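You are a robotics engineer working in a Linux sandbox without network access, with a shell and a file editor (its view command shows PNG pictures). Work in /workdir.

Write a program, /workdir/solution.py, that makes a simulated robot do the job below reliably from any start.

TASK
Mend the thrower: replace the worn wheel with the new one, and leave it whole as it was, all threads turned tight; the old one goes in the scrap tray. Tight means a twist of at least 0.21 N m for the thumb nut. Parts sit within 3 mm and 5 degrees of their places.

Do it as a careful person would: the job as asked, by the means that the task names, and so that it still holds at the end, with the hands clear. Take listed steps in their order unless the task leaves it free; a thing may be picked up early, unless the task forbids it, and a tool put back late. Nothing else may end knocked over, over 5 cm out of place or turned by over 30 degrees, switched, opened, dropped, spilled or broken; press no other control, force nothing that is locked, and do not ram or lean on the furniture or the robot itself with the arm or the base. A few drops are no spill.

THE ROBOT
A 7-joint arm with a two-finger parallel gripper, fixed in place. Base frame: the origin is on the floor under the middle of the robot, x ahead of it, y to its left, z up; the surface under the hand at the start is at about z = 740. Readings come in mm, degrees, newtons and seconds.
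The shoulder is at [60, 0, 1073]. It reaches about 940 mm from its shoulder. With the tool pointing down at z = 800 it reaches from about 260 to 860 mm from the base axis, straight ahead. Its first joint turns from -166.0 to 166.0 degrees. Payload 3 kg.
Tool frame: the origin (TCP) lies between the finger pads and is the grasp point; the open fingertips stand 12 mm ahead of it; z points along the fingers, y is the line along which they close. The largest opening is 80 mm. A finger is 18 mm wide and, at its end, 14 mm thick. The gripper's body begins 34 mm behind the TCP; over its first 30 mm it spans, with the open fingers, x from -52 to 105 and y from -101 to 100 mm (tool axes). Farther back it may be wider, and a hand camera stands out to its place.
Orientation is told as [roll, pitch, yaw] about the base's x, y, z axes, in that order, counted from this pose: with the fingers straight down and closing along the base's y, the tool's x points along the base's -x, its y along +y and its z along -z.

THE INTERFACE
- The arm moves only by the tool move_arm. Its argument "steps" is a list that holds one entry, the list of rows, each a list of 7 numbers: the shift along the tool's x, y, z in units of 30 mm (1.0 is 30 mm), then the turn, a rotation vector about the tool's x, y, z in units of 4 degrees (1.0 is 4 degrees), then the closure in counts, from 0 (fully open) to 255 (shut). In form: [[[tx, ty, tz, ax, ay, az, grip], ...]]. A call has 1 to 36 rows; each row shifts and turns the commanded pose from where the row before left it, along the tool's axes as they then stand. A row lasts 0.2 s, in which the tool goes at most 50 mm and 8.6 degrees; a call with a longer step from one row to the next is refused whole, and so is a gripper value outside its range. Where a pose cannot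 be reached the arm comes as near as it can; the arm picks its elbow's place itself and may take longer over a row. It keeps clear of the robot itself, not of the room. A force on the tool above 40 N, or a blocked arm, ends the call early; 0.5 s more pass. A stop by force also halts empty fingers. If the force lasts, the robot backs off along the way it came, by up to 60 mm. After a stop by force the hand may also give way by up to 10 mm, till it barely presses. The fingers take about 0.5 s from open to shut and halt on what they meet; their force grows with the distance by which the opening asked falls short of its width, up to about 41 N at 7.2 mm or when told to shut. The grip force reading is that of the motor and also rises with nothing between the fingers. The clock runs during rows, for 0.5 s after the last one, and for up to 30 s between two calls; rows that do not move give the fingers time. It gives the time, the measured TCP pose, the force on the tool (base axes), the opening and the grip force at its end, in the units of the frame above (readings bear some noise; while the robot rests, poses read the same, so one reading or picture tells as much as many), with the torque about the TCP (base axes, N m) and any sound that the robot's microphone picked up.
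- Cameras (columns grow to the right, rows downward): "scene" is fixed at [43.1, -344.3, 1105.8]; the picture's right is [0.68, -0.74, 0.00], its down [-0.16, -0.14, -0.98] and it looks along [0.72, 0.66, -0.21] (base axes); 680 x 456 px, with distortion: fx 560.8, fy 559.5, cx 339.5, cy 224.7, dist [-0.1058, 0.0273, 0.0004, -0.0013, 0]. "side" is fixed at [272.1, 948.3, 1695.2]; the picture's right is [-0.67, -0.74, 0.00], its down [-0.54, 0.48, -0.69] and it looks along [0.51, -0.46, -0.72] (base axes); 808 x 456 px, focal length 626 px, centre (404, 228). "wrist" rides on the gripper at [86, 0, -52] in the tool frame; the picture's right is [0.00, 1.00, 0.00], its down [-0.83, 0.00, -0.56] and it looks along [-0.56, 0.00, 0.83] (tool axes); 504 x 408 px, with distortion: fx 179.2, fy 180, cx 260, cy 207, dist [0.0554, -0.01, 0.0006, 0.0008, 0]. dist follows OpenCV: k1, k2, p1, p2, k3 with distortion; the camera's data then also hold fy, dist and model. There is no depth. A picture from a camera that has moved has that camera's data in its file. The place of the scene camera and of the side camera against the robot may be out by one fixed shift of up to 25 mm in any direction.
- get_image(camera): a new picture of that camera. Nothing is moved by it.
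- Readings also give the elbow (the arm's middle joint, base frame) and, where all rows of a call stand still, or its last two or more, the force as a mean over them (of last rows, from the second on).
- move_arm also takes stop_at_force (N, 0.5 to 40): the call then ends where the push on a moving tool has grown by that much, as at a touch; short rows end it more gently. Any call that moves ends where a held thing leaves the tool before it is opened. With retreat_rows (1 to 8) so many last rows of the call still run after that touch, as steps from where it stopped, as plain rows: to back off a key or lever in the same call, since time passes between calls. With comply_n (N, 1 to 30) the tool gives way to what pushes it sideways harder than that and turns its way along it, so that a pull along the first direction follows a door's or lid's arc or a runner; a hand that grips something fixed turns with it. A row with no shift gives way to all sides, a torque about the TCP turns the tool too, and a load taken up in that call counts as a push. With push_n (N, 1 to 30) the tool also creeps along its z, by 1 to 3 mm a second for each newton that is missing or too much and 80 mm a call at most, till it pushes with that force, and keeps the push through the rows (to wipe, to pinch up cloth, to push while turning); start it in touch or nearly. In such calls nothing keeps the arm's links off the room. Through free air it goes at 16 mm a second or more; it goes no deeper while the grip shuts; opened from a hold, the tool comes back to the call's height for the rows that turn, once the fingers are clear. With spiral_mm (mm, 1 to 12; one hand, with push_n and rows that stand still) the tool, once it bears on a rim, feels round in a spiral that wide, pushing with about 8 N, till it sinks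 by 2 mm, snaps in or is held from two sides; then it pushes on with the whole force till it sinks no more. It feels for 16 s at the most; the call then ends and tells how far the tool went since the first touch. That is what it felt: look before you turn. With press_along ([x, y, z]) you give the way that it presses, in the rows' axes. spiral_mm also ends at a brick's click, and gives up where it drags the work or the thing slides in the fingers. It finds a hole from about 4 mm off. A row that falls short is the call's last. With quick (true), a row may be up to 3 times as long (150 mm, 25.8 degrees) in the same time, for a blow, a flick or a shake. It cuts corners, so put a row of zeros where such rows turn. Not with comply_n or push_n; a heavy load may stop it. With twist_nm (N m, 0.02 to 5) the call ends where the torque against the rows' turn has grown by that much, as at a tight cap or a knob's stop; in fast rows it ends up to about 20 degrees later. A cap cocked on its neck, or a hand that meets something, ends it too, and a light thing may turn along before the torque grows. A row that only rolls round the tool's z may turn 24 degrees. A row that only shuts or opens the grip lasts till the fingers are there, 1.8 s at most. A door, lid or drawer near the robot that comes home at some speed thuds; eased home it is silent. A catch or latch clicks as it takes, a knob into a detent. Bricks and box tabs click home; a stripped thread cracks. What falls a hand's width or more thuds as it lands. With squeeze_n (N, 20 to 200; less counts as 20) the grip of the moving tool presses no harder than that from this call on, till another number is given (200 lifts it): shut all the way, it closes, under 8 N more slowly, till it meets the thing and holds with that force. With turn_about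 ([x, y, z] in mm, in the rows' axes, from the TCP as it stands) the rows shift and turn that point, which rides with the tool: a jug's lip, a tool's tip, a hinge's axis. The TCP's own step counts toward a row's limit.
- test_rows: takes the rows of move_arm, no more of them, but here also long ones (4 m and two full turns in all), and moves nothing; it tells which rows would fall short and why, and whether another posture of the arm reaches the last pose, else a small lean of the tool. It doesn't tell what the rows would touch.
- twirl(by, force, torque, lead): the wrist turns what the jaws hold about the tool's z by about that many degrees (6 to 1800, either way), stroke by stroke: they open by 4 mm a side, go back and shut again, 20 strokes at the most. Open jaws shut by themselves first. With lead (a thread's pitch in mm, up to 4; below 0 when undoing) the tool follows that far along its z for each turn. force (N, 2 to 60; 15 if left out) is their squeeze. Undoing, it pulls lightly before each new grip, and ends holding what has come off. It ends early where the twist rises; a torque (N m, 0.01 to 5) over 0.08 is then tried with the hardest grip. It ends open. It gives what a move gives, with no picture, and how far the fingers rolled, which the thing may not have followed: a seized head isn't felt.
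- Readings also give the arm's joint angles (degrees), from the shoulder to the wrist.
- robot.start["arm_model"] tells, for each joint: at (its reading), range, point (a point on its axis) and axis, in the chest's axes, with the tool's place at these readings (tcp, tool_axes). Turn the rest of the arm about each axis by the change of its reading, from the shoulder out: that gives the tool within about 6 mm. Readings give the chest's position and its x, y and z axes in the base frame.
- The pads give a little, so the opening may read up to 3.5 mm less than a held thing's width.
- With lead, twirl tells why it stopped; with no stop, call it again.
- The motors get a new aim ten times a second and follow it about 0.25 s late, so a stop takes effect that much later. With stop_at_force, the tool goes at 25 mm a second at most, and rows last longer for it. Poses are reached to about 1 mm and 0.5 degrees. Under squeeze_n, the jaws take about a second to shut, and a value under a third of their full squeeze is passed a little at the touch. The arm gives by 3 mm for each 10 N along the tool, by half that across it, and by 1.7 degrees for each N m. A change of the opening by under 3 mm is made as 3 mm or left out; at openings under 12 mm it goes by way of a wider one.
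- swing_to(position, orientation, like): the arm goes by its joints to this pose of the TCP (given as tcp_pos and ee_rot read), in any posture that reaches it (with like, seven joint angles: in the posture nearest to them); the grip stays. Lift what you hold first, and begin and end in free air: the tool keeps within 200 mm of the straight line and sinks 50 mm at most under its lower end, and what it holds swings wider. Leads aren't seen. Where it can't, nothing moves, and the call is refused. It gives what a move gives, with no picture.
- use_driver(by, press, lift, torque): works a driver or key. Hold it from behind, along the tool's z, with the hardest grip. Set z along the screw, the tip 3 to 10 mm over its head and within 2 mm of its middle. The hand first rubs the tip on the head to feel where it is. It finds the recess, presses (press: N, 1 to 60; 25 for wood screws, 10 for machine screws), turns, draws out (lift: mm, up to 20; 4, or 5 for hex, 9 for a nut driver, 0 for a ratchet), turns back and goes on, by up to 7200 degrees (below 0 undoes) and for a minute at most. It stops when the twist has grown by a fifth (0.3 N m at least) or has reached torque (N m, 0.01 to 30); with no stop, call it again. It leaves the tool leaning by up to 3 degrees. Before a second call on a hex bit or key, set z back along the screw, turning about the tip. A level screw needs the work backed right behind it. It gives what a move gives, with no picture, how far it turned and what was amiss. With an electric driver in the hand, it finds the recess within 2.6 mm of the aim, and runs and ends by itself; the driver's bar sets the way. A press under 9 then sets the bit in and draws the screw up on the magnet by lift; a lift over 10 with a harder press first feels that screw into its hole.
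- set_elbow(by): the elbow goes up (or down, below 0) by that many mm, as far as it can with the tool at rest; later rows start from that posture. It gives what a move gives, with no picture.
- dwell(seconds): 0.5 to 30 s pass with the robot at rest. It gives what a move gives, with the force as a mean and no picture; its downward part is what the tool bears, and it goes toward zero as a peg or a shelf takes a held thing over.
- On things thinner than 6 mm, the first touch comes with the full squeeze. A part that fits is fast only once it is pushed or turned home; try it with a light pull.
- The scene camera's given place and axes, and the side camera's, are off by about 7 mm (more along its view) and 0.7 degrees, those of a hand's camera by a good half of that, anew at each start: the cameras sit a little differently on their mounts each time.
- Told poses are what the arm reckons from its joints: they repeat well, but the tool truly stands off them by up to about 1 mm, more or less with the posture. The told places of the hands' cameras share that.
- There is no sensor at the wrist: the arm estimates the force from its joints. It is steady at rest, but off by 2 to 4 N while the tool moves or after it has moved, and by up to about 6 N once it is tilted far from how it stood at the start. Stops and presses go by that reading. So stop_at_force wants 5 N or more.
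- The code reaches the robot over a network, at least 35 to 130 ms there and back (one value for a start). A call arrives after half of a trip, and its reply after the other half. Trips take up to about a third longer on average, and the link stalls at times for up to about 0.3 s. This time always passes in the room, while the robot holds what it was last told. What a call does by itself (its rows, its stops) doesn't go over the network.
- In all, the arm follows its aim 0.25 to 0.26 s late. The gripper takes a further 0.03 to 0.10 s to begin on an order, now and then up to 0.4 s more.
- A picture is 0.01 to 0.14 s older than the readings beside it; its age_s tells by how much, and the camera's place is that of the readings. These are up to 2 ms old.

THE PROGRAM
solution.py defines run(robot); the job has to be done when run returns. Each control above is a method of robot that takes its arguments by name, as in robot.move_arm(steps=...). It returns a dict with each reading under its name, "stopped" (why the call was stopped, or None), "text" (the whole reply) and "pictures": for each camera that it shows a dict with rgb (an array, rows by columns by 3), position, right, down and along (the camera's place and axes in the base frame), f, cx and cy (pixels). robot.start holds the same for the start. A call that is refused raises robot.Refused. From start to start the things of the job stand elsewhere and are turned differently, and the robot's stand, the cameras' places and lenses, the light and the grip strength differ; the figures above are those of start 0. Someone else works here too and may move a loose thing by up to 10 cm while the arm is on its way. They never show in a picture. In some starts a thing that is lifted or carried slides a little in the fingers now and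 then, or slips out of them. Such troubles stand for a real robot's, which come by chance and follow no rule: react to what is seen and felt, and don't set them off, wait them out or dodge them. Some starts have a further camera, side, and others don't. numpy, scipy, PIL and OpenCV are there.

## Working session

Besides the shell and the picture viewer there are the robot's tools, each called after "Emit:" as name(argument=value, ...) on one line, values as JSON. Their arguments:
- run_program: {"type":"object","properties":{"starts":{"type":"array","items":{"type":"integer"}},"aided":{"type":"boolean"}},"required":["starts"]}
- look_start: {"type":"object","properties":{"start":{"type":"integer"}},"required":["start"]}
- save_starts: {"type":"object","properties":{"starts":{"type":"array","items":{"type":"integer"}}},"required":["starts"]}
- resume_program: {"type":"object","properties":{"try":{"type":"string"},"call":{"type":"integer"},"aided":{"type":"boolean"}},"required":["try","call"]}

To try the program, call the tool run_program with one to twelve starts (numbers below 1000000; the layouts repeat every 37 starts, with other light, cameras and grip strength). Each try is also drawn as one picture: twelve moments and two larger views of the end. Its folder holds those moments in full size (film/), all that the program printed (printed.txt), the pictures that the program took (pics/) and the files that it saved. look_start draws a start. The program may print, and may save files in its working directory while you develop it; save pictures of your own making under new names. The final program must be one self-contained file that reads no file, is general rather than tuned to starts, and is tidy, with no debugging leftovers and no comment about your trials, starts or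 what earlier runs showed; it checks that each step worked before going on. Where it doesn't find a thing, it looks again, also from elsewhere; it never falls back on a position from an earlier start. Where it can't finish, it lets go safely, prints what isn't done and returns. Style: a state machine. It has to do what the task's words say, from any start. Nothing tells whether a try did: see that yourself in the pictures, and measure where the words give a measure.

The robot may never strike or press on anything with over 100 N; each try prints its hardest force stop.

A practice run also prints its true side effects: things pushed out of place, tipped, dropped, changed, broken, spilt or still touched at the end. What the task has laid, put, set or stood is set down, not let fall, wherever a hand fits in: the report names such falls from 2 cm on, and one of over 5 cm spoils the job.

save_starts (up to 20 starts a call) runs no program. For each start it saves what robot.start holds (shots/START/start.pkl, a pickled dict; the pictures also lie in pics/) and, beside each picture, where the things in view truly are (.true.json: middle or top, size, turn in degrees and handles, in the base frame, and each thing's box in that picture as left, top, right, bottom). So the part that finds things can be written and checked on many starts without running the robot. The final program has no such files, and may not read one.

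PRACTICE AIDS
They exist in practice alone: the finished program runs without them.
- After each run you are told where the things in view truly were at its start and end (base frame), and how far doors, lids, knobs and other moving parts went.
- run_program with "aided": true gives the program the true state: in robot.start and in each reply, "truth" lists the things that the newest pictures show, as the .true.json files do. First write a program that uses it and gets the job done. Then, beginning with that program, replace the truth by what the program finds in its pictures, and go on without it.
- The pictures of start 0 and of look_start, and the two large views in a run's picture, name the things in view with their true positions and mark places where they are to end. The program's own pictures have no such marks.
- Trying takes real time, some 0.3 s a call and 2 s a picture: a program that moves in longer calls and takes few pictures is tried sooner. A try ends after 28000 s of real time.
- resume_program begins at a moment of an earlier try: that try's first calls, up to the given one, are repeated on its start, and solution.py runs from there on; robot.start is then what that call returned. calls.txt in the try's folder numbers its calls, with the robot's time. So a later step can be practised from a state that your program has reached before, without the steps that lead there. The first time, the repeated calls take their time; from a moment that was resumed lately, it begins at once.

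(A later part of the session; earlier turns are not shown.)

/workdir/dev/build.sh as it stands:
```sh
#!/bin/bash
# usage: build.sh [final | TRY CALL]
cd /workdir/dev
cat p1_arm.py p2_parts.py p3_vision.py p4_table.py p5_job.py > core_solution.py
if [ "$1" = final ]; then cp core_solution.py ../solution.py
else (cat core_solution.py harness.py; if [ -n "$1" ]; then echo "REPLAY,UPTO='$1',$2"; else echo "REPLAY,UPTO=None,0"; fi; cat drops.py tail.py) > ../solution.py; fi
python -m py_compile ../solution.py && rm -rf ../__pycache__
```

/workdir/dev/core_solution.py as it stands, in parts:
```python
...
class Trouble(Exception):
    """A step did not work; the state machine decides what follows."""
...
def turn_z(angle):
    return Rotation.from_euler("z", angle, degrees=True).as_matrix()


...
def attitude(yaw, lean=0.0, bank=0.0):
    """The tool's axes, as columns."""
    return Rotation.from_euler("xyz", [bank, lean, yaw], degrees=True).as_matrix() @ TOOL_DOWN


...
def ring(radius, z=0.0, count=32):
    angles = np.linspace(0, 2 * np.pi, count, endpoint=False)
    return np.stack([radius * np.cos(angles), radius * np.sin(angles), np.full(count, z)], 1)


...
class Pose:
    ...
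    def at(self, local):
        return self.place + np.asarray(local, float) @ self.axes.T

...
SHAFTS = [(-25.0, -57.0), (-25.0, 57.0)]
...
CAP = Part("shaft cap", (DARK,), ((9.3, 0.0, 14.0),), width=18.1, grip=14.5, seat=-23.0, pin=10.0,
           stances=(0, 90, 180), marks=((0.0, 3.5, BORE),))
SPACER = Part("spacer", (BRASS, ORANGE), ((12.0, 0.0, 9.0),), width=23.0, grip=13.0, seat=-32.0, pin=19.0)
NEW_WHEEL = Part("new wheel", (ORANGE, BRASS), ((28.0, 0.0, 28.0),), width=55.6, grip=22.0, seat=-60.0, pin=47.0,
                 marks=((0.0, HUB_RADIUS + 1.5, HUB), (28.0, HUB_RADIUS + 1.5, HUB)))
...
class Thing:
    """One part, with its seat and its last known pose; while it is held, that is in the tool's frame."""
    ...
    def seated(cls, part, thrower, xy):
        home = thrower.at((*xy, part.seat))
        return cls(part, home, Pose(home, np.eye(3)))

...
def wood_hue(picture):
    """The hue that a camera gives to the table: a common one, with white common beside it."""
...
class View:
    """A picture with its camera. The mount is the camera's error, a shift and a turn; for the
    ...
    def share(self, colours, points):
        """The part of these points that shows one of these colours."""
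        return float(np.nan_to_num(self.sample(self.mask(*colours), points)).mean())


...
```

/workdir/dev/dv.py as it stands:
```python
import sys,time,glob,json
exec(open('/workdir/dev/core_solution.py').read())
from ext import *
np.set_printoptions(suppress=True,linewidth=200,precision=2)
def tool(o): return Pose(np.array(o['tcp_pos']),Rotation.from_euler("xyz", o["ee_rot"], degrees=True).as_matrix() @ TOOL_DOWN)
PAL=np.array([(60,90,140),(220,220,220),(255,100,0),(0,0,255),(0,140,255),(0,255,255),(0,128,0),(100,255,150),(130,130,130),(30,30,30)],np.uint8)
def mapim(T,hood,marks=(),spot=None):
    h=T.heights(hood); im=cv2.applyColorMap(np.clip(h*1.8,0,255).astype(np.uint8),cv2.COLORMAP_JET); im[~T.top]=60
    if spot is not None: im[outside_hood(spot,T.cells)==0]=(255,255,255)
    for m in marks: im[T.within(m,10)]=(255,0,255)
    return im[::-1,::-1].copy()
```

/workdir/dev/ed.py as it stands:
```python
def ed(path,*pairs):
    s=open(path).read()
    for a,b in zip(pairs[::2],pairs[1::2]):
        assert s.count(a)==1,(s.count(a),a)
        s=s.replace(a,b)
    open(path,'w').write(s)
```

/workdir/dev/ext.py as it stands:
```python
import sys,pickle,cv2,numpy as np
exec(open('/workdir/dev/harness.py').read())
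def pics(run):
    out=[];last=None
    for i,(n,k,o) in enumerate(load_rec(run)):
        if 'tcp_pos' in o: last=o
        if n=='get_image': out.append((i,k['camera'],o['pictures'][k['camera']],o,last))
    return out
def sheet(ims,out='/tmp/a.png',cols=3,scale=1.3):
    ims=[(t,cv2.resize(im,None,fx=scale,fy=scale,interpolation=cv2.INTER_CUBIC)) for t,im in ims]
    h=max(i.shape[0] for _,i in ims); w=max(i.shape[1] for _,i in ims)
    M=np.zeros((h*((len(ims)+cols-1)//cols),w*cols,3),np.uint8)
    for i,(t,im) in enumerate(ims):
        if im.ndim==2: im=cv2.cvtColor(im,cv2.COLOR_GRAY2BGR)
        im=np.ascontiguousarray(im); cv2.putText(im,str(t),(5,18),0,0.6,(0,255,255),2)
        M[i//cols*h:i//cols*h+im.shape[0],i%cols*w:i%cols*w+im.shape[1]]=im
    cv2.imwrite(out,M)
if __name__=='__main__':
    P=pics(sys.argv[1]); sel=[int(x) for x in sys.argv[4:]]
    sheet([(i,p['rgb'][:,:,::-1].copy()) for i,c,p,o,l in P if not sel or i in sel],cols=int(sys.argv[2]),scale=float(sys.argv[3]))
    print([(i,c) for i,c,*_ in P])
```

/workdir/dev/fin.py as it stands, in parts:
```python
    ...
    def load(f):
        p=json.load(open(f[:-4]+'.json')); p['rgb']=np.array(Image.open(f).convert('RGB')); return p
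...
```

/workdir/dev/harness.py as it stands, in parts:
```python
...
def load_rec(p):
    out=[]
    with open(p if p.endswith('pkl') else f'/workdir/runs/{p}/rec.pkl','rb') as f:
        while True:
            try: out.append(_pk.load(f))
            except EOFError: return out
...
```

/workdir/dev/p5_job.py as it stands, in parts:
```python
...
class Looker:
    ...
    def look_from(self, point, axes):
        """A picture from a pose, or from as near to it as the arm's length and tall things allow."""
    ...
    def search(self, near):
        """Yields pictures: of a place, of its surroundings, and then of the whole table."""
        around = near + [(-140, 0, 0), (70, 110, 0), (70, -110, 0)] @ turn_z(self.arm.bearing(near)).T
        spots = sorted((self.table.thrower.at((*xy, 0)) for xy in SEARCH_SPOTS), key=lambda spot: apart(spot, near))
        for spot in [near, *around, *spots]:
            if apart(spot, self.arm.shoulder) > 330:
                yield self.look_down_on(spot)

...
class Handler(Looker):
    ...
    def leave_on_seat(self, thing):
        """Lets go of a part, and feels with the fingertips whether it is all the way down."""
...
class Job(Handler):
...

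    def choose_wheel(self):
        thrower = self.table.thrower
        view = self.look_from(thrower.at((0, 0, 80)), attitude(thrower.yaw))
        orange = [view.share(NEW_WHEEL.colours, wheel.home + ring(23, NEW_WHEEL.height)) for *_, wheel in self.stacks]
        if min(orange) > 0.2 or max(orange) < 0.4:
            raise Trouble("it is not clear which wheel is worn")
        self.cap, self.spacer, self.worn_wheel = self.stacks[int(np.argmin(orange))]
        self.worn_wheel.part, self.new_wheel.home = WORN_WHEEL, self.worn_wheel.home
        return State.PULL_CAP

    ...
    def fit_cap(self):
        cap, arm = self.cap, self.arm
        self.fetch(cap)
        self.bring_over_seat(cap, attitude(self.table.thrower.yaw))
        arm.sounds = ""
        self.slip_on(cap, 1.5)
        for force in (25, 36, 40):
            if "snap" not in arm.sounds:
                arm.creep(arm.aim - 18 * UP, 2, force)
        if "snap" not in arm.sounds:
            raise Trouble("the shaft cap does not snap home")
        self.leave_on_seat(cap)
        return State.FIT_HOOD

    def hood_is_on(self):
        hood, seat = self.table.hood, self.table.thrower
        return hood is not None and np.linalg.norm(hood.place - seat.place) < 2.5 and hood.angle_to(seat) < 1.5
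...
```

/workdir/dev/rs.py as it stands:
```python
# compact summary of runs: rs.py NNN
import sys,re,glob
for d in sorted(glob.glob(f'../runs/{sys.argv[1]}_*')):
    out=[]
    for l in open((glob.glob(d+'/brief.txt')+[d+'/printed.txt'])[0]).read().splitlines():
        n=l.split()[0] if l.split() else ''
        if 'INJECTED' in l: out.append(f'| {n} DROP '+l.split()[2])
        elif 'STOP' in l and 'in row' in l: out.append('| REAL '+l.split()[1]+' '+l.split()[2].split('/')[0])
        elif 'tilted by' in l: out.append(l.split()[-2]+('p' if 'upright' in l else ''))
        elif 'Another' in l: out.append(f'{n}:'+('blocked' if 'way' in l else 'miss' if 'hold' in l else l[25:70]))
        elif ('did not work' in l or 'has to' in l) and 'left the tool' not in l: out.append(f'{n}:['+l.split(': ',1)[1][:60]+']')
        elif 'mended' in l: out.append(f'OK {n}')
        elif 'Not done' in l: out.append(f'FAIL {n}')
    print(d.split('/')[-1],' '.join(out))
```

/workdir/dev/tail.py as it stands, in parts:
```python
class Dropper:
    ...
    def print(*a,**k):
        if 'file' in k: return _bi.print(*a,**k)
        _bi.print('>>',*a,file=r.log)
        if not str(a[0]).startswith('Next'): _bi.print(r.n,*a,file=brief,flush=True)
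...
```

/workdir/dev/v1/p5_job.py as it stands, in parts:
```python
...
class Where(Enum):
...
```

View /tmp/a.png

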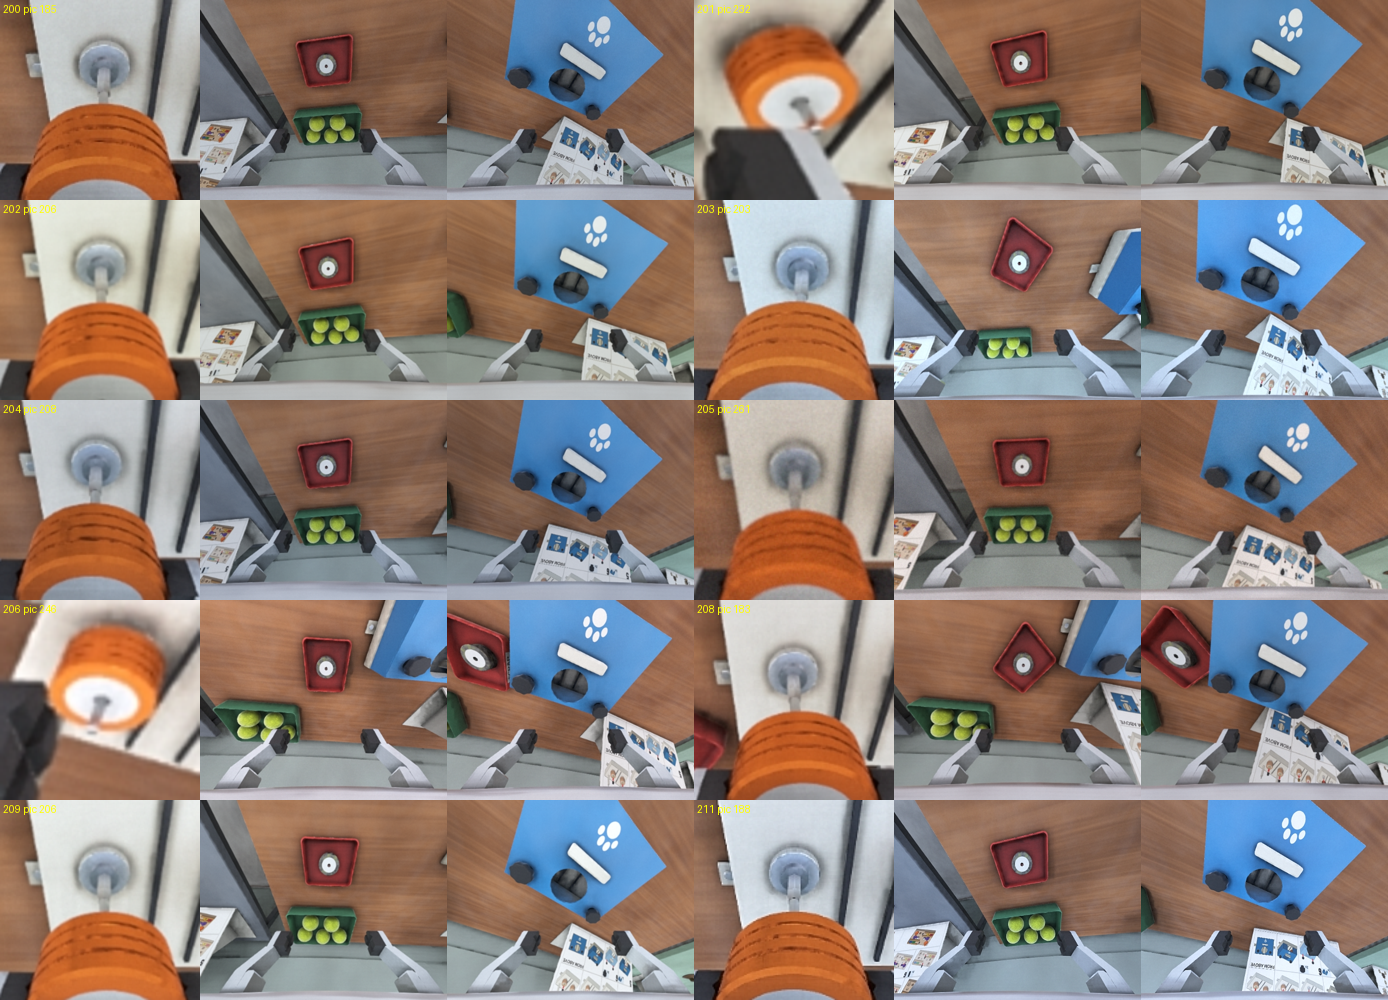

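```bash
cd /workdir/dev; cat > t25.py <<'E'
from dv import *
from ext import load_rec
import glob,re
rows=[]
for d in sorted(glob.glob('../runs/02[5-9]_*')+glob.glob('../runs/03[0-2]_*')):
    run=d.split('/')[-1]
    try:
        b=open(d+'/brief.txt').read(); m=np.array(b.split('mount [')[1].split(']')[0].split(),float)
        mm=re.search(r'thrower \(array\(\[(.*?)\]\), (\S+?)\)',b); th=Pose(np.array(mm.group(1).split(','),float),turn_z(float(mm.group(2))))
        c=[int(l.split()[0]) for l in open(d+'/log.txt') if 'choose_wheel/look_from/look PIC' in l][0]
    except Exception as e: continue
    R=load_rec(run); wood=wood_hue(R[0][2]['pictures']['wrist']); o=R[c-1][2]
    v=View(R[c][2]['pictures']['wrist'],wood,m,Pose(np.array(o['tcp_pos']),attitude(*o['ee_rot'][::-1])),o['opening'])
    r=[]
    for xy in SHAFTS:
        for part in (CAP,SPACER,NEW_WHEEL):
            t=Thing.seated(part,th,xy); r.append(v.share(part.colours,t.home+ring(0.85*part.radius,part.height)))
    rows.append(r)
rows=np.array(rows); print(len(rows)); print('min',rows.min(0).round(2)); print('5%',np.percentile(rows,5,axis=0).round(2)); print('med',np.median(rows,0).round(2)); print('max',rows.max(0).round(2))
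E
timeout 550 python t25.py; for n in 026 027 028 029 030 031 032; do python rs.py $n > /tmp/rs_$n.txt 2>/dev/null; echo $n runs $(wc -l < /tmp/rs_$n.txt) drops $(grep -o "DROP" /tmp/rs_$n.txt | wc -l) fail $(grep -c FAIL /tmp/rs_$n.txt); done
```

```text
43
min [0.96 0.   0.   0.55 0.03 0.87]
5% [0.99 0.02 0.   0.56 0.08 0.87]
med [1.   0.14 0.   0.61 0.14 0.9 ]
max [1.   0.31 0.   0.78 0.37 0.97]
026 runs 1 drops 0 fail 0
027 runs 10 drops 15 fail 1
028 runs 10 drops 19 fail 3
029 runs 8 drops 22 fail 5
030 runs 8 drops 40 fail 0
031 runs 10 drops 39 fail 2
032 runs 8 drops 34 fail 1
```

```bash
cd /workdir/dev; python - <<'E'
from ed import ed
ed('p5_job.py',
'''    def choose_wheel(self):
        thrower = self.table.thrower
        view = self.look_from(thrower.at((0, 0, 80)), attitude(thrower.yaw))
''','''    def look_inside(self):
        thrower = self.table.thrower
        return self.look_from(thrower.at((0, 0, 80)), attitude(thrower.yaw))

    def choose_wheel(self):
        view = self.look_inside()
''',
'''        self.leave_on_seat(cap)
''','''        self.leave_on_seat(cap)
        if self.look_inside().share(CAP.colours, cap.home + ring(6, CAP.height)) < 0.3:
            cap.where = Where.LOST
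            raise Trouble("the shaft cap is not seen on its shaft")
''')
E
./build.sh final; sed -i 's/0.85\*part.radius/0.645*part.radius/' t25.py; timeout 500 python t25.py
python - <<'E'
import glob,json
from PIL import Image,ImageDraw
d='/workdir/runs/033_start206'
fs=sorted(glob.glob(d+'/pics/*_wrist.png'),key=lambda f:int(f.split('/')[-1].split('_')[0]))
sel=[f for f in fs if 210<=int(f.split('/')[-1][:3])<=275]
print([(f.split('/')[-1][:3],json.load(open(f[:-4]+'.json'))['position']) for f in sel])
im=Image.new('RGB',(4*378,306*((len(sel)+3)//4)))
for i,f in enumerate(sel):
    t=Image.open(f).convert('RGB').resize((378,306)); ImageDraw.Draw(t).text((3,3),f.split('/')[-1][:3],fill=(255,255,0)); im.paste(t,(378*(i%4),306*(i//4)))
im.save('/tmp/a.png')
E
```

```text
43
min [1.   0.   0.   0.98 0.   0.  ]
5% [1.   0.   0.   0.99 0.   0.  ]
med [1. 0. 0. 1. 0. 0.]
max [1. 0. 0. 1. 0. 0.]
[('217', [389.2, 245.5, 869.6]), ('225', [424.7, 202.5, 1012.5]), ('229', [460.0, 223.9, 866.0]), ('232', [400.2, 321.3, 866.2]), ('235', [582.8, 191.0, 867.6]), ('239', [554.7, 202.4, 870.9]), ('246', [423.8, 204.7, 1013.7]), ('249', [395.2, 204.3, 867.1]), ('252', [332.3, 300.2, 866.2]), ('256', [519.1, 176.7, 866.3]), ('259', [490.5, 183.8, 870.1])]
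```

View /tmp/a.png

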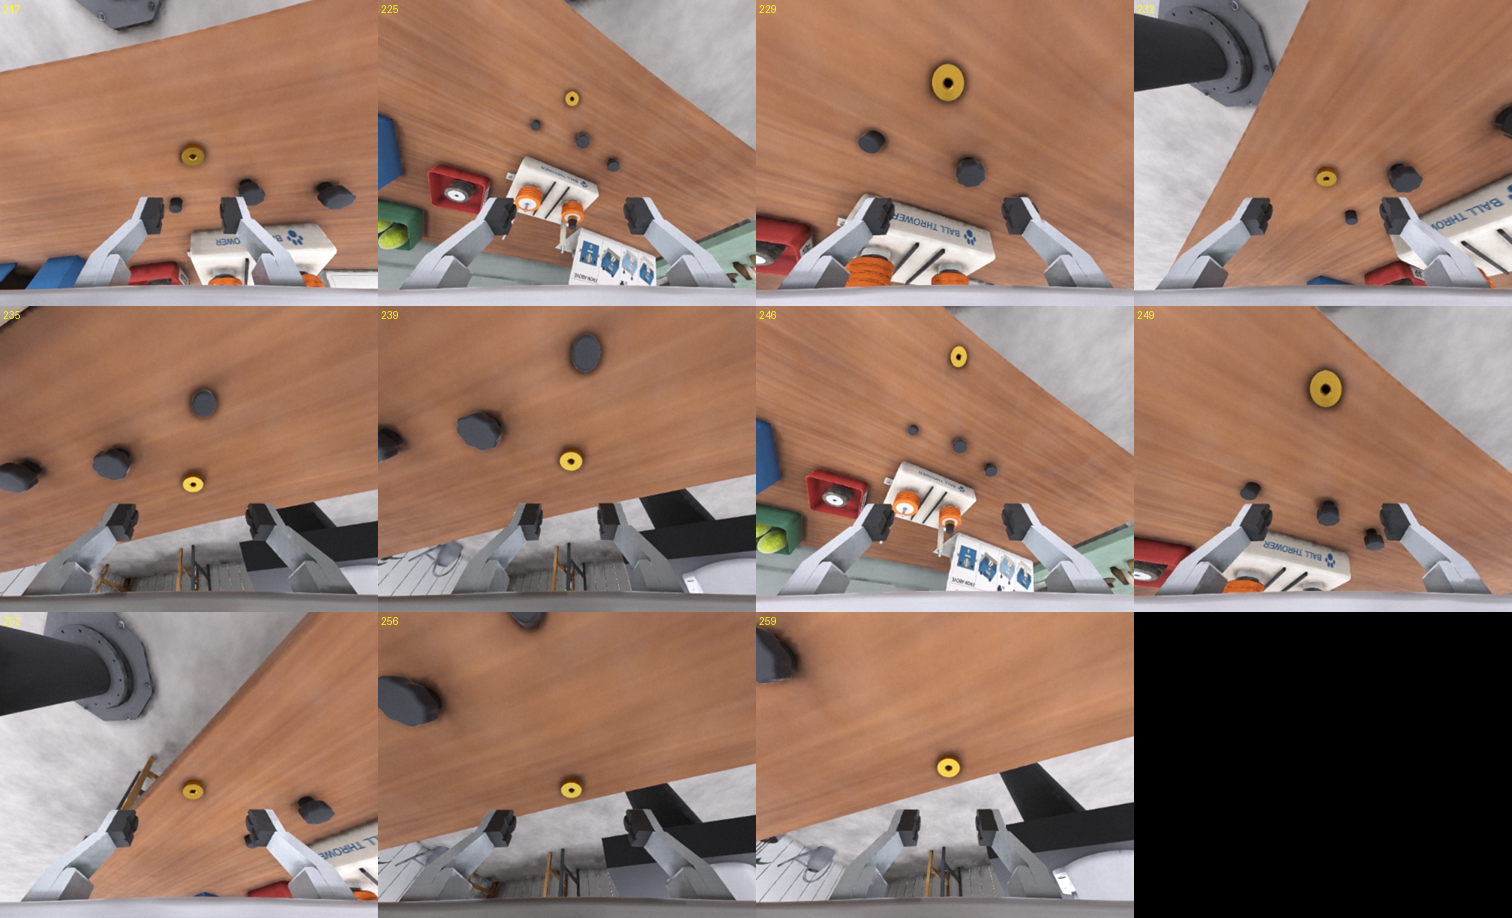

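```bash
cd /workdir/dev; cp p[1-5]_*.py v4/; rm -f v4/p1_old.py; md5sum ../solution.py core_solution.py
```

```text
17b2fa8638e8b85266cb6047b8f5d05f  ../solution.py
17b2fa8638e8b85266cb6047b8f5d05f  core_solution.py
```

Emit:
run_program(starts=[212,213,214,215,216,217,218,219,220,221,222,223])

```text
start 212: the program ran to its end; ended at 715 s after 300 calls; force stops 0; side effects: none; picture: runs/034_start212/film.png
truly, at the start (base frame, mm): new wheel middle [608.0, 226.0, 754.0], turned -91.0 degrees; blue hood middle [725.0, 350.0, 831.0], turned -90.0 degrees; thumb nut middle [781.0, 422.0, 867.0], turned -90.0 degrees; thumb nut middle [781.0, 278.0, 867.0], turned -90.0 degrees; worn wheel middle [700.0, 293.0, 809.0], turned -90.0 degrees; thrower scrap top [690.0, 79.0, 744.0], turned -49.0 degrees
truly, at the end (base frame, mm): drive wheel middle [700.0, 407.0, 809.0], turned -90.0 degrees; brass spacer middle [700.0, 407.0, 827.0], turned -90.0 degrees; new wheel middle [700.0, 293.0, 809.0], turned -92.0 degrees; brass spacer middle [701.0, 293.0, 827.0], turned -99.0 degrees; blue hood middle [893.0, -185.0, 788.0], turned -90.0 degrees; shaft cap middle [700.0, 407.0, 839.0], turned -90.0 degrees; shaft cap middle [700.0, 293.0, 839.0], turned -90.0 degrees; thumb nut middle [554.0, 461.0, 752.0], turned -105.0 degrees; thumb nut middle [534.0, 359.0, 752.0], turned -123.0 degrees; worn wheel middle [691.0, 80.0, 758.0], turned -50.0 degrees; thrower scrap top [691.0, 79.0, 744.0], turned -49.0 degrees; tennis ball middle [1035.0, -135.0, 776.0], turned -90.0 degrees; tennis ball middle [1040.0, -50.0, 776.0], turned -90.0 degrees; tennis ball middle [1110.0, -165.0, 776.0], turned -90.0 degrees; green ball tray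 middle [1075.0, -90.0, 765.0], turned -90.0 degrees; scrap tray middle [691.0, 79.0, 755.0], turned -49.0 degrees
Next: find the thrower, the new wheel and the scrap tray.
The new wheel is found somewhere else, tilted by 0 degrees.
Next: undo the thumb nuts.
Next: lift the hood off.
Next: have the thumb nuts at hand.
Next: tell which wheel is worn.
Next: pull the shaft cap off.
Next: take the spacer off.
Next: put the worn wheel in the scrap tray.
Next: fit the new wheel.
Next: put the spacer back.
Next: press the shaft cap on.
Next: put the hood back.
That did not work: the hand does not hold the hood.
Next: put the hood back.
That did not work: something is in the hand's way.
Next: put the hood back.
That did not work: something is in the hand's way.
Next: put the hood back.
That did not work: something is in the hand's way.
Next: put the hood back.
That did not work: something is in the hand's way.
Next: put the hood back.
That did not work: something is in the hand's way.
Next: put the hood back.
That did not work: something is in the hand's way.
Next: put the hood back.
That did not work: something is in the hand's way.
Not done: put the hood back; turn the thumb nuts tight; check the finished work.

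start 213: the program ran to its end; ended at 1018 s after 354 calls; force stops 0; side effects: none; picture: runs/034_start213/film.png
truly, at the start (base frame, mm): drive wheel middle [650.0, 507.0, 809.0], turned -90.0 degrees; new wheel middle [506.0, 210.0, 754.0], turned 38.0 degrees; brass spacer middle [650.0, 393.0, 827.0], turned -90.0 degrees; blue hood middle [675.0, 450.0, 831.0], turned -90.0 degrees; thumb nut middle [731.0, 522.0, 867.0], turned -90.0 degrees; thumb nut middle [731.0, 378.0, 867.0], turned -90.0 degrees; worn wheel middle [650.0, 393.0, 809.0], turned -90.0 degrees; thrower scrap top [651.0, 143.0, 744.0], turned -88.0 degrees
truly, at the end (base frame, mm): drive wheel middle [650.0, 507.0, 809.0], turned -90.0 degrees; new wheel middle [650.0, 392.0, 809.0], turned 29.0 degrees; brass spacer middle [650.0, 393.0, 827.0], turned -90.0 degrees; blue hood middle [676.0, 450.0, 831.0], turned -90.0 degrees; thumb nut middle [731.0, 522.0, 867.0], turned -48.0 degrees; thumb nut middle [731.0, 378.0, 867.0], turned 63.0 degrees; worn wheel middle [651.0, 143.0, 758.0], turned -90.0 degrees; thrower scrap top [652.0, 143.0, 744.0], turned -88.0 degrees; scrap tray middle [652.0, 143.0, 755.0], turned -88.0 degrees; ball thrower leaflet middle [937.0, 800.0, 873.0], turned -78.0 degrees
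Next: find the thrower, the new wheel and the scrap tray.
The new wheel is upright on the table, with room round it, tilted by 0 degrees.
Next: undo the thumb nuts.
Next: lift the hood off.
Next: have the thumb nuts at hand.
Next: tell which wheel is worn.
Next: pull the shaft cap off.
Next: take the spacer off.
Next: put the worn wheel in the scrap tray.
Next: fit the new wheel.
Next: put the spacer back.
Next: press the shaft cap on.
Next: put the hood back.
Next: turn the thumb nuts tight.
A thumb nut is tight at 0.38 N m.
A thumb nut is tight at 0.49 N m.
Next: check the finished work.
The thrower is mended.

start 214: the program ran to its end; ended at 738 s after 301 calls; force stops 0; side effects: none; picture: runs/034_start214/film.png
truly, at the start (base frame, mm): new wheel middle [692.0, 271.0, 754.0], turned -137.0 degrees; brass spacer middle [500.0, 490.0, 827.0], turned -45.0 degrees; blue hood middle [477.0, 548.0, 831.0], turned -45.0 degrees; thumb nut middle [466.0, 639.0, 867.0], turned -45.0 degrees; thumb nut middle [568.0, 537.0, 867.0], turned -45.0 degrees; worn wheel middle [500.0, 490.0, 809.0], turned -45.0 degrees; thrower scrap top [682.0, 466.0, 744.0], turned 122.0 degrees
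truly, at the end (base frame, mm): new wheel middle [500.0, 490.0, 809.0], turned -105.0 degrees; brass spacer middle [500.0, 490.0, 827.0], turned -66.0 degrees; blue hood middle [477.0, 548.0, 831.0], turned -45.0 degrees; thumb nut middle [466.0, 639.0, 867.0], turned -82.0 degrees; thumb nut middle [568.0, 537.0, 867.0], turned 126.0 degrees; worn wheel middle [682.0, 466.0, 758.0], turned -60.0 degrees; thrower scrap top [683.0, 467.0, 744.0], turned 122.0 degrees; scrap tray middle [683.0, 467.0, 755.0], turned 122.0 degrees
Next: find the thrower, the new wheel and the scrap tray.
The new wheel is upright on the table, with room round it, tilted by 0 degrees.
Next: undo the thumb nuts.
Next: lift the hood off.
Next: have the thumb nuts at hand.
Next: tell which wheel is worn.
Next: pull the shaft cap off.
Next: take the spacer off.
Next: put the worn wheel in the scrap tray.
Next: fit the new wheel.
Next: put the spacer back.
Next: press the shaft cap on.
Next: put the hood back.
Next: turn the thumb nuts tight.
A thumb nut is tight at 0.38 N m.
A thumb nut is tight at 0.39 N m.
Next: check the finished work.
The thrower is mended.

start 215: the program ran to its end; ended at 981 s after 340 calls; force stops 0; side effects: none; picture: runs/034_start215/film.png
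truly, at the start (base frame, mm): new wheel middle [399.0, 314.0, 754.0], turned 108.0 degrees; brass spacer middle [600.0, 393.0, 827.0], turned -90.0 degrees; blue hood middle [625.0, 450.0, 831.0], turned -90.0 degrees; thumb nut middle [681.0, 522.0, 867.0], turned -90.0 degrees; thumb nut middle [681.0, 378.0, 867.0], turned -90.0 degrees; worn wheel middle [600.0, 393.0, 809.0], turned -90.0 degrees; thrower scrap top [537.0, 179.0, 744.0], turned 22.0 degrees
truly, at the end (base frame, mm): new wheel middle [600.0, 393.0, 809.0], turned 90.0 degrees; brass spacer middle [600.0, 393.0, 827.0], turned -90.0 degrees; blue hood middle [625.0, 450.0, 831.0], turned -90.0 degrees; thumb nut middle [681.0, 522.0, 867.0], turned 48.0 degrees; thumb nut middle [681.0, 378.0, 867.0], turned 70.0 degrees; worn wheel middle [537.0, 180.0, 758.0], turned -10.0 degrees; thrower scrap top [537.0, 179.0, 744.0], turned 23.0 degrees; scrap tray middle [537.0, 179.0, 755.0], turned 23.0 degrees
Next: find the thrower, the new wheel and the scrap tray.
The new wheel is upright on the table, with room round it, tilted by 0 degrees.
Next: undo the thumb nuts.
Next: lift the hood off.
Next: have the thumb nuts at hand.
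Next: tell which wheel is worn.
Next: pull the shaft cap off.
Next: take the spacer off.
Next: put the worn wheel in the scrap tray.
Next: fit the new wheel.
Next: put the spacer back.
Next: press the shaft cap on.
Next: put the hood back.
Next: turn the thumb nuts tight.
A thumb nut is tight at 0.30 N m.
A thumb nut is tight at 0.28 N m.
Next: check the finished work.
The thrower is mended.

start 216: the program ran to its end; ended at 954 s after 340 calls; force stops 1, the hardest at 40 N; side effects: none; picture: runs/034_start216/film.png
truly, at the start (base frame, mm): new wheel middle [572.0, 111.0, 754.0], turned 29.0 degrees; blue hood middle [725.0, 350.0, 831.0], turned -90.0 degrees; thumb nut middle [781.0, 422.0, 867.0], turned -90.0 degrees; thumb nut middle [781.0, 278.0, 867.0], turned -90.0 degrees; thrower scrap top [741.0, 28.0, 744.0], turned 37.0 degrees
truly, at the end (base frame, mm): blue hood middle [725.0, 351.0, 831.0], turned -90.0 degrees; thumb nut middle [781.0, 422.0, 867.0], turned -89.0 degrees; thumb nut middle [781.0, 278.0, 867.0], turned 56.0 degrees; worn wheel middle [742.0, 29.0, 758.0], turned -110.0 degrees; thrower scrap top [741.0, 28.0, 744.0], turned 37.0 degrees; scrap tray middle [741.0, 28.0, 755.0], turned 37.0 degrees; ball thrower leaflet middle [1035.0, 672.0, 873.0], turned -80.0 degrees
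Next: find the thrower, the new wheel and the scrap tray.
The new wheel is upright on the table, with room round it, tilted by 0 degrees.
Next: undo the thumb nuts.
Next: lift the hood off.
Next: have the thumb nuts at hand.
Next: tell which wheel is worn.
Next: pull the shaft cap off.
Next: take the spacer off.
Next: put the worn wheel in the scrap tray.
Next: fit the new wheel.
Next: put the spacer back.
Next: press the shaft cap on.
Next: put the hood back.
Next: turn the thumb nuts tight.
A thumb nut is tight at 0.48 N m.
A thumb nut is tight at 0.51 N m.
Next: check the finished work.
The thrower is mended.

start 217: the program ran to its end; ended at 1115 s after 390 calls; force stops 0; side effects: none; picture: runs/034_start217/film.png
truly, at the start (base frame, mm): drive wheel middle [600.0, 557.0, 809.0], turned -90.0 degrees; new wheel middle [720.0, 242.0, 754.0], turned 167.0 degrees; blue hood middle [625.0, 500.0, 831.0], turned -90.0 degrees; thumb nut middle [681.0, 572.0, 867.0], turned -90.0 degrees; thumb nut middle [681.0, 428.0, 867.0], turned -90.0 degrees; thrower scrap top [715.0, 80.0, 744.0], turned -90.0 degrees
truly, at the end (base frame, mm): new wheel middle [600.0, 443.0, 809.0], turned -29.0 degrees; blue hood middle [625.0, 500.0, 831.0], turned -90.0 degrees; thumb nut middle [681.0, 572.0, 867.0], turned -162.0 degrees; thumb nut middle [681.0, 428.0, 867.0], turned 71.0 degrees; worn wheel middle [716.0, 81.0, 758.0], turned -90.0 degrees; thrower scrap top [715.0, 80.0, 744.0], turned -90.0 degrees; ball thrower leaflet middle [888.0, 853.0, 873.0], turned -93.0 degrees
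Next: find the thrower, the new wheel and the scrap tray.
The new wheel is upright on the table, with room round it, tilted by 0 degrees.
Next: undo the thumb nuts.
Next: lift the hood off.
That did not work: the arm was stopped in row 17: the held thing left the tool.
Next: lift the hood off.
Next: have the thumb nuts at hand.
Next: tell which wheel is worn.
Next: pull the shaft cap off.
Next: take the spacer off.
Next: put the worn wheel in the scrap tray.
Next: fit the new wheel.
That did not work: the new wheel has slid in the fingers.
Next: fit the new wheel.
The new wheel is upright on the table, with room round it, tilted by 0 degrees.
Next: put the spacer back.
Next: press the shaft cap on.
Next: put the hood back.
Next: turn the thumb nuts tight.
A thumb nut is tight at 0.41 N m.
The thumb nut is upright on the table, with room round it, tilted by 0 degrees.
A thumb nut is tight at 0.51 N m.
Next: check the finished work.
The thrower is mended.

start 218: the program ran to its end; ended at 736 s after 298 calls; force stops 0; side effects: none; picture: runs/034_start218/film.png
truly, at the start (base frame, mm): drive wheel middle [600.0, 457.0, 809.0], turned -90.0 degrees; new wheel middle [404.0, 258.0, 754.0], turned 27.0 degrees; blue hood middle [625.0, 400.0, 831.0], turned -90.0 degrees; thumb nut middle [681.0, 472.0, 867.0], turned -90.0 degrees; thumb nut middle [681.0, 328.0, 867.0], turned -90.0 degrees; worn wheel middle [600.0, 343.0, 809.0], turned -90.0 degrees; thrower scrap top [715.0, -20.0, 744.0], turned -90.0 degrees
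truly, at the end (base frame, mm): new wheel middle [600.0, 343.0, 809.0], turned 30.0 degrees; blue hood middle [625.0, 400.0, 831.0], turned -90.0 degrees; thumb nut middle [681.0, 472.0, 867.0], turned -86.0 degrees; thumb nut middle [681.0, 328.0, 867.0], turned 81.0 degrees; worn wheel middle [716.0, -19.0, 758.0], turned -90.0 degrees; thrower scrap top [716.0, -20.0, 744.0], turned -90.0 degrees; ball thrower leaflet middle [980.0, 708.0, 873.0], turned -96.0 degrees
Next: find the thrower, the new wheel and the scrap tray.
The new wheel is upright on the table, with room round it, tilted by 0 degrees.
Next: undo the thumb nuts.
Next: lift the hood off.
Next: have the thumb nuts at hand.
Next: tell which wheel is worn.
Next: pull the shaft cap off.
Next: take the spacer off.
Next: put the worn wheel in the scrap tray.
Next: fit the new wheel.
Next: put the spacer back.
Next: press the shaft cap on.
Next: put the hood back.
Next: turn the thumb nuts tight.
A thumb nut is tight at 0.33 N m.
A thumb nut is tight at 0.33 N m.
Next: check the finished work.
The thrower is mended.

start 219: the program ran to its end; ended at 720 s after 299 calls; force stops 0; side effects: none; picture: runs/034_start219/film.png
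truly, at the start (base frame, mm): new wheel middle [330.0, 364.0, 754.0], turned 52.0 degrees; blue hood middle [194.0, 689.0, 831.0], turned -45.0 degrees; thumb nut middle [183.0, 780.0, 867.0], turned -45.0 degrees; thumb nut middle [285.0, 678.0, 867.0], turned -45.0 degrees; thrower scrap top [555.0, 456.0, 744.0], turned -45.0 degrees
truly, at the end (base frame, mm): new wheel middle [217.0, 632.0, 809.0], turned 76.0 degrees; blue hood middle [194.0, 689.0, 831.0], turned -45.0 degrees; thumb nut middle [183.0, 780.0, 867.0], turned -86.0 degrees; thumb nut middle [285.0, 678.0, 867.0], turned 117.0 degrees; worn wheel middle [555.0, 457.0, 758.0], turned -49.0 degrees; thrower scrap top [555.0, 456.0, 744.0], turned -45.0 degrees; ball thrower leaflet middle [208.0, 1033.0, 873.0], turned -44.0 degrees
Next: find the thrower, the new wheel and the scrap tray.
The new wheel is upright on the table, with room round it, tilted by 0 degrees.
Next: undo the thumb nuts.
Next: lift the hood off.
Next: have the thumb nuts at hand.
Next: tell which wheel is worn.
Next: pull the shaft cap off.
Next: take the spacer off.
Next: put the worn wheel in the scrap tray.
Next: fit the new wheel.
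Next: put the spacer back.
Next: press the shaft cap on.
Next: put the hood back.
Next: turn the thumb nuts tight.
A thumb nut is tight at 0.37 N m.
A thumb nut is tight at 0.42 N m.
Next: check the finished work.
The thrower is mended.

start 220: the program ran to its end; ended at 751 s after 301 calls; force stops 0; side effects: none; picture: runs/034_start220/film.png
truly, at the start (base frame, mm): drive wheel middle [650.0, 407.0, 809.0], turned -90.0 degrees; new wheel middle [611.0, 91.0, 754.0], turned -95.0 degrees; blue hood middle [675.0, 350.0, 831.0], turned -90.0 degrees; thumb nut middle [731.0, 422.0, 867.0], turned -90.0 degrees; thumb nut middle [731.0, 278.0, 867.0], turned -90.0 degrees; worn wheel middle [650.0, 293.0, 809.0], turned -90.0 degrees; thrower scrap top [780.0, 153.0, 744.0], turned -106.0 degrees
truly, at the end (base frame, mm): new wheel middle [650.0, 293.0, 809.0], turned -91.0 degrees; blue hood middle [676.0, 350.0, 831.0], turned -90.0 degrees; thumb nut middle [731.0, 422.0, 867.0], turned -147.0 degrees; thumb nut middle [731.0, 278.0, 867.0], turned 53.0 degrees; worn wheel middle [780.0, 152.0, 758.0], turned -70.0 degrees; thrower scrap top [781.0, 153.0, 744.0], turned -106.0 degrees; scrap tray middle [781.0, 153.0, 755.0], turned -106.0 degrees; ball thrower leaflet middle [979.0, 601.0, 873.0], turned -88.0 degrees
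Next: find the thrower, the new wheel and the scrap tray.
The new wheel is upright on the table, with room round it, tilted by 0 degrees.
Next: undo the thumb nuts.
Next: lift the hood off.
Next: have the thumb nuts at hand.
Next: tell which wheel is worn.
Next: pull the shaft cap off.
Next: take the spacer off.
Next: put the worn wheel in the scrap tray.
Next: fit the new wheel.
Next: put the spacer back.
Next: press the shaft cap on.
Next: put the hood back.
Next: turn the thumb nuts tight.
A thumb nut is tight at 0.60 N m.
A thumb nut is tight at 0.47 N m.
Next: check the finished work.
The thrower is mended.

start 221: the program ran to its end; ended at 1088 s after 386 calls; force stops 0; side effects: none; picture: runs/034_start221/film.png
truly, at the start (base frame, mm): drive wheel middle [700.0, 457.0, 809.0], turned -90.0 degrees; brass spacer middle [700.0, 457.0, 827.0], turned -90.0 degrees; new wheel middle [841.0, 230.0, 754.0], turned -136.0 degrees; blue hood middle [725.0, 400.0, 831.0], turned -90.0 degrees; thumb nut middle [781.0, 472.0, 867.0], turned -90.0 degrees; thumb nut middle [781.0, 328.0, 867.0], turned -90.0 degrees; worn wheel middle [700.0, 343.0, 809.0], turned -90.0 degrees; thrower scrap top [815.0, -20.0, 744.0], turned -90.0 degrees
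truly, at the end (base frame, mm): drive wheel middle [700.0, 457.0, 809.0], turned -90.0 degrees; brass spacer middle [700.0, 457.0, 827.0], turned -90.0 degrees; new wheel middle [700.0, 343.0, 809.0], turned 150.0 degrees; blue hood middle [726.0, 400.0, 831.0], turned -90.0 degrees; thumb nut middle [781.0, 472.0, 867.0], turned -99.0 degrees; thumb nut middle [781.0, 328.0, 867.0], turned 68.0 degrees; worn wheel middle [814.0, -24.0, 758.0], turned -90.0 degrees; thrower scrap top [816.0, -20.0, 744.0], turned -90.0 degrees
Next: find the thrower, the new wheel and the scrap tray.
The new wheel is upright on the table, with room round it, tilted by 0 degrees.
Next: undo the thumb nuts.
Next: lift the hood off.
Next: have the thumb nuts at hand.
Next: tell which wheel is worn.
Next: pull the shaft cap off.
Next: take the spacer off.
Next: put the worn wheel in the scrap tray.
Next: fit the new wheel.
Next: put the spacer back.
Next: press the shaft cap on.
Next: put the hood back.
Next: turn the thumb nuts tight.
A thumb nut is tight at 0.46 N m.
A thumb nut is tight at 0.40 N m.
Next: check the finished work.
The thrower is mended.

start 222: the program ran to its end; ended at 1066 s after 386 calls; force stops 0; side effects: none; picture: runs/034_start222/film.png
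truly, at the start (base frame, mm): drive wheel middle [700.0, 457.0, 809.0], turned -90.0 degrees; new wheel middle [750.0, 124.0, 754.0], turned 167.0 degrees; blue hood middle [725.0, 400.0, 831.0], turned -90.0 degrees; thumb nut middle [781.0, 472.0, 867.0], turned -90.0 degrees; thumb nut middle [781.0, 328.0, 867.0], turned -90.0 degrees; thrower scrap top [815.0, -20.0, 744.0], turned -90.0 degrees
truly, at the end (base frame, mm): new wheel middle [700.0, 343.0, 809.0], turned 152.0 degrees; blue hood middle [726.0, 399.0, 831.0], turned -90.0 degrees; thumb nut middle [781.0, 472.0, 867.0], turned -104.0 degrees; thumb nut middle [781.0, 328.0, 867.0], turned 66.0 degrees; thrower scrap top [816.0, -20.0, 744.0], turned -90.0 degrees
Next: find the thrower, the new wheel and the scrap tray.
The new wheel is upright on the table, with room round it, tilted by 0 degrees.
Next: undo the thumb nuts.
Next: lift the hood off.
Next: have the thumb nuts at hand.
Next: tell which wheel is worn.
Next: pull the shaft cap off.
Next: take the spacer off.
Next: put the worn wheel in the scrap tray.
Next: fit the new wheel.
Next: put the spacer back.
Another look is needed: the hand does not hold the spacer.
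The spacer is found somewhere else, tilted by 0 degrees.
Next: press the shaft cap on.
Next: put the hood back.
Next: turn the thumb nuts tight.
A thumb nut is tight at 0.64 N m.
A thumb nut is tight at 0.61 N m.
Next: check the finished work.
The thrower is mended.

start 223: the program ran to its end; ended at 1010 s after 363 calls; force stops 0; side effects: none; picture: runs/034_start223/film.png
truly, at the start (base frame, mm): drive wheel middle [207.0, 712.0, 809.0], turned -45.0 degrees; new wheel middle [497.0, 658.0, 754.0], turned -135.0 degrees; blue hood middle [265.0, 689.0, 831.0], turned -45.0 degrees; thumb nut middle [254.0, 780.0, 867.0], turned -45.0 degrees; thumb nut middle [356.0, 678.0, 867.0], turned -45.0 degrees; thrower scrap top [626.0, 456.0, 744.0], turned -45.0 degrees
truly, at the end (base frame, mm): new wheel middle [288.0, 631.0, 809.0], turned -104.0 degrees; blue hood middle [266.0, 690.0, 831.0], turned -45.0 degrees; thumb nut middle [254.0, 780.0, 867.0], turned -62.0 degrees; thumb nut middle [356.0, 678.0, 867.0], turned 118.0 degrees; worn wheel middle [626.0, 456.0, 758.0], turned -40.0 degrees; thrower scrap top [626.0, 456.0, 744.0], turned -45.0 degrees; ball thrower leaflet middle [280.0, 1125.0, 873.0], turned -36.0 degrees
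Next: find the thrower, the new wheel and the scrap tray.
The new wheel is upright on the table, with room round it, tilted by 0 degrees.
Next: undo the thumb nuts.
Next: lift the hood off.
Next: have the thumb nuts at hand.
Next: tell which wheel is worn.
Next: pull the shaft cap off.
Next: take the spacer off.
Next: put the worn wheel in the scrap tray.
Next: fit the new wheel.
Next: put the spacer back.
Next: press the shaft cap on.
Next: put the hood back.
Next: turn the thumb nuts tight.
A thumb nut is tight at 0.39 N m.
A thumb nut is tight at 0.29 N m.
Next: check the finished work.
The thrower is mended.
```

View /workdir/runs/034_start212/film.png

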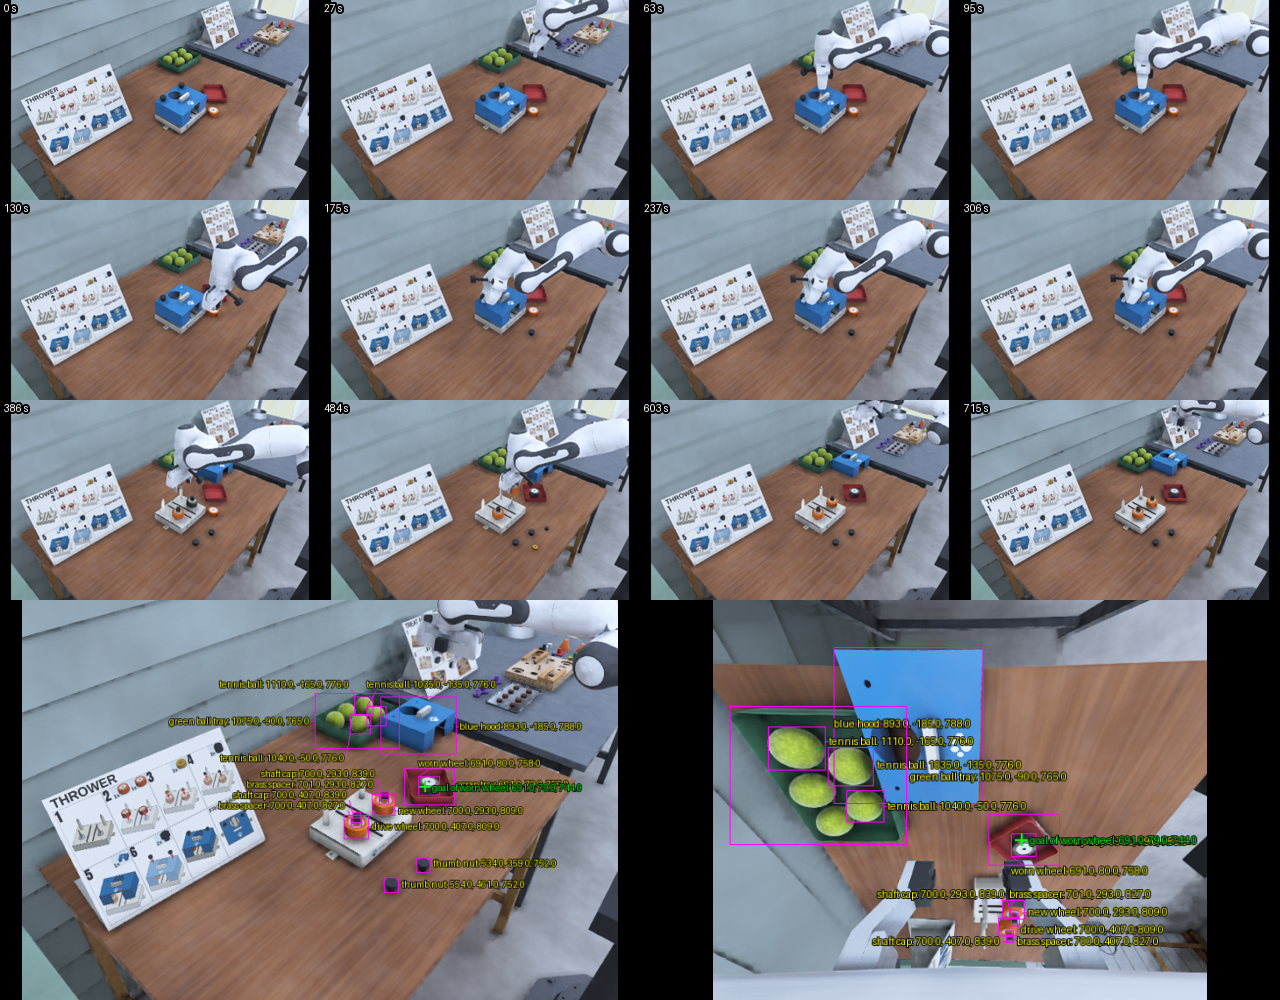

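```bash
cd /workdir; python - <<'E'
import glob,json
d='/workdir/runs/034_start212'
fs=sorted(glob.glob(d+'/pics/*_wrist.png'),key=lambda f:int(f.split('/')[-1].split('_')[0]))
for f in fs: print(f.split('/')[-1][:3],json.load(open(f[:-4]+'.json'))['position'],end=' | ')
E
echo; sed -n 200,235p runs/034_start212/calls.txt | tr '\n' ';'
```

```text
000 [106.0, 411.3, 1124.7] | 002 [579.4, 282.9, 1107.5] | 005 [641.9, 397.4, 1002.0] | 007 [636.5, 285.6, 1001.8] | 010 [762.5, 297.4, 996.6] | 018 [606.7, 82.6, 1077.5] | 020 [606.4, 82.1, 1030.2] | 022 [606.4, 82.2, 1030.3] | 026 [594.1, 221.2, 946.1] | 029 [546.1, 325.7, 946.1] | 033 [711.7, 174.6, 946.1] | 063 [447.8, 359.0, 890.9] | 070 [447.1, 359.3, 876.5] | 121 [602.0, 451.7, 926.8] | 128 [601.3, 451.4, 912.2] | 130 [751.1, -122.6, 1029.2] | 132 [708.4, 264.3, 1012.0] | 138 [708.7, 262.7, 1026.7] | 141 [809.1, -220.3, 928.3] | 147 [810.0, -221.6, 967.2] | 150 [638.1, 351.4, 987.3] | 159 [408.8, 280.0, 882.1] | 166 [407.8, 279.7, 870.4] | 175 [388.3, 419.9, 882.8] | 182 [387.6, 419.1, 870.5] | 190 [623.7, 24.7, 953.9] | 198 [634.2, 72.6, 1013.5] | 201 [522.3, 212.2, 880.9] | 209 [613.1, 293.1, 939.8] | 220 [387.7, 404.8, 870.0] | 237 [407.5, 279.1, 872.4] | 255 [637.2, 350.2, 987.0] | 258 [812.5, -222.9, 968.5] | 265 [727.4, -119.6, 1132.4] | 267 [738.0, -146.3, 1073.0] | 269 [835.8, -260.2, 969.7] | 277 [716.0, -145.8, 1130.6] | 279 [737.7, -148.8, 1070.6] | 281 [837.0, -260.9, 969.6] | 288 [724.1, -146.6, 1131.0] | 290 [740.0, -148.1, 1071.8] | 292 [840.7, -261.4, 969.8] | 300 [722.1, -147.3, 1131.3] | 302 [738.0, -147.7, 1070.7] | 304 [837.1, -260.8, 969.0] | 311 [719.6, -145.8, 1130.0] | 313 [739.8, -148.3, 1071.0] | 315 [838.9, -261.2, 969.4] | 323 [721.3, -147.1, 1130.7] | 325 [738.5, -148.9, 1070.7] | 327 [838.3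, -261.2, 969.3] | 334 [722.3, -147.8, 1129.8] | 336 [737.6, -148.9, 1070.7] | 338 [837.8, -262.0, 969.5] | 
200 539.1 s move_arm;201 542.4 s move_arm;202 543.4 s move_arm;203 544.7 s move_arm;204 548.7 s move_arm;205 550.2 s move_arm;206 553.1 s move_arm;207 554.5 s move_arm;208 556.7 s move_arm;209 557.5 s move_arm;210 558.4 s move_arm;211 559.6 s move_arm;212 560.5 s move_arm;213 562.8 s move_arm;214 564.0 s move_arm;215 565.7 s move_arm;216 565.8 s get_image;217 569.8 s move_arm;218 569.8 s get_image;219 571.0 s move_arm;220 574.3 s move_arm;221 575.2 s move_arm;222 576.2 s move_arm;223 580.1 s move_arm;224 583.5 s move_arm;225 583.6 s get_image;226 584.8 s move_arm;227 584.9 s get_image;228 589.1 s move_arm;229 589.1 s get_image;230 590.6 s move_arm;231 593.6 s move_arm;232 594.9 s move_arm;233 595.6 s move_arm;234 599.2 s move_arm;235 602.6 s move_arm;
```

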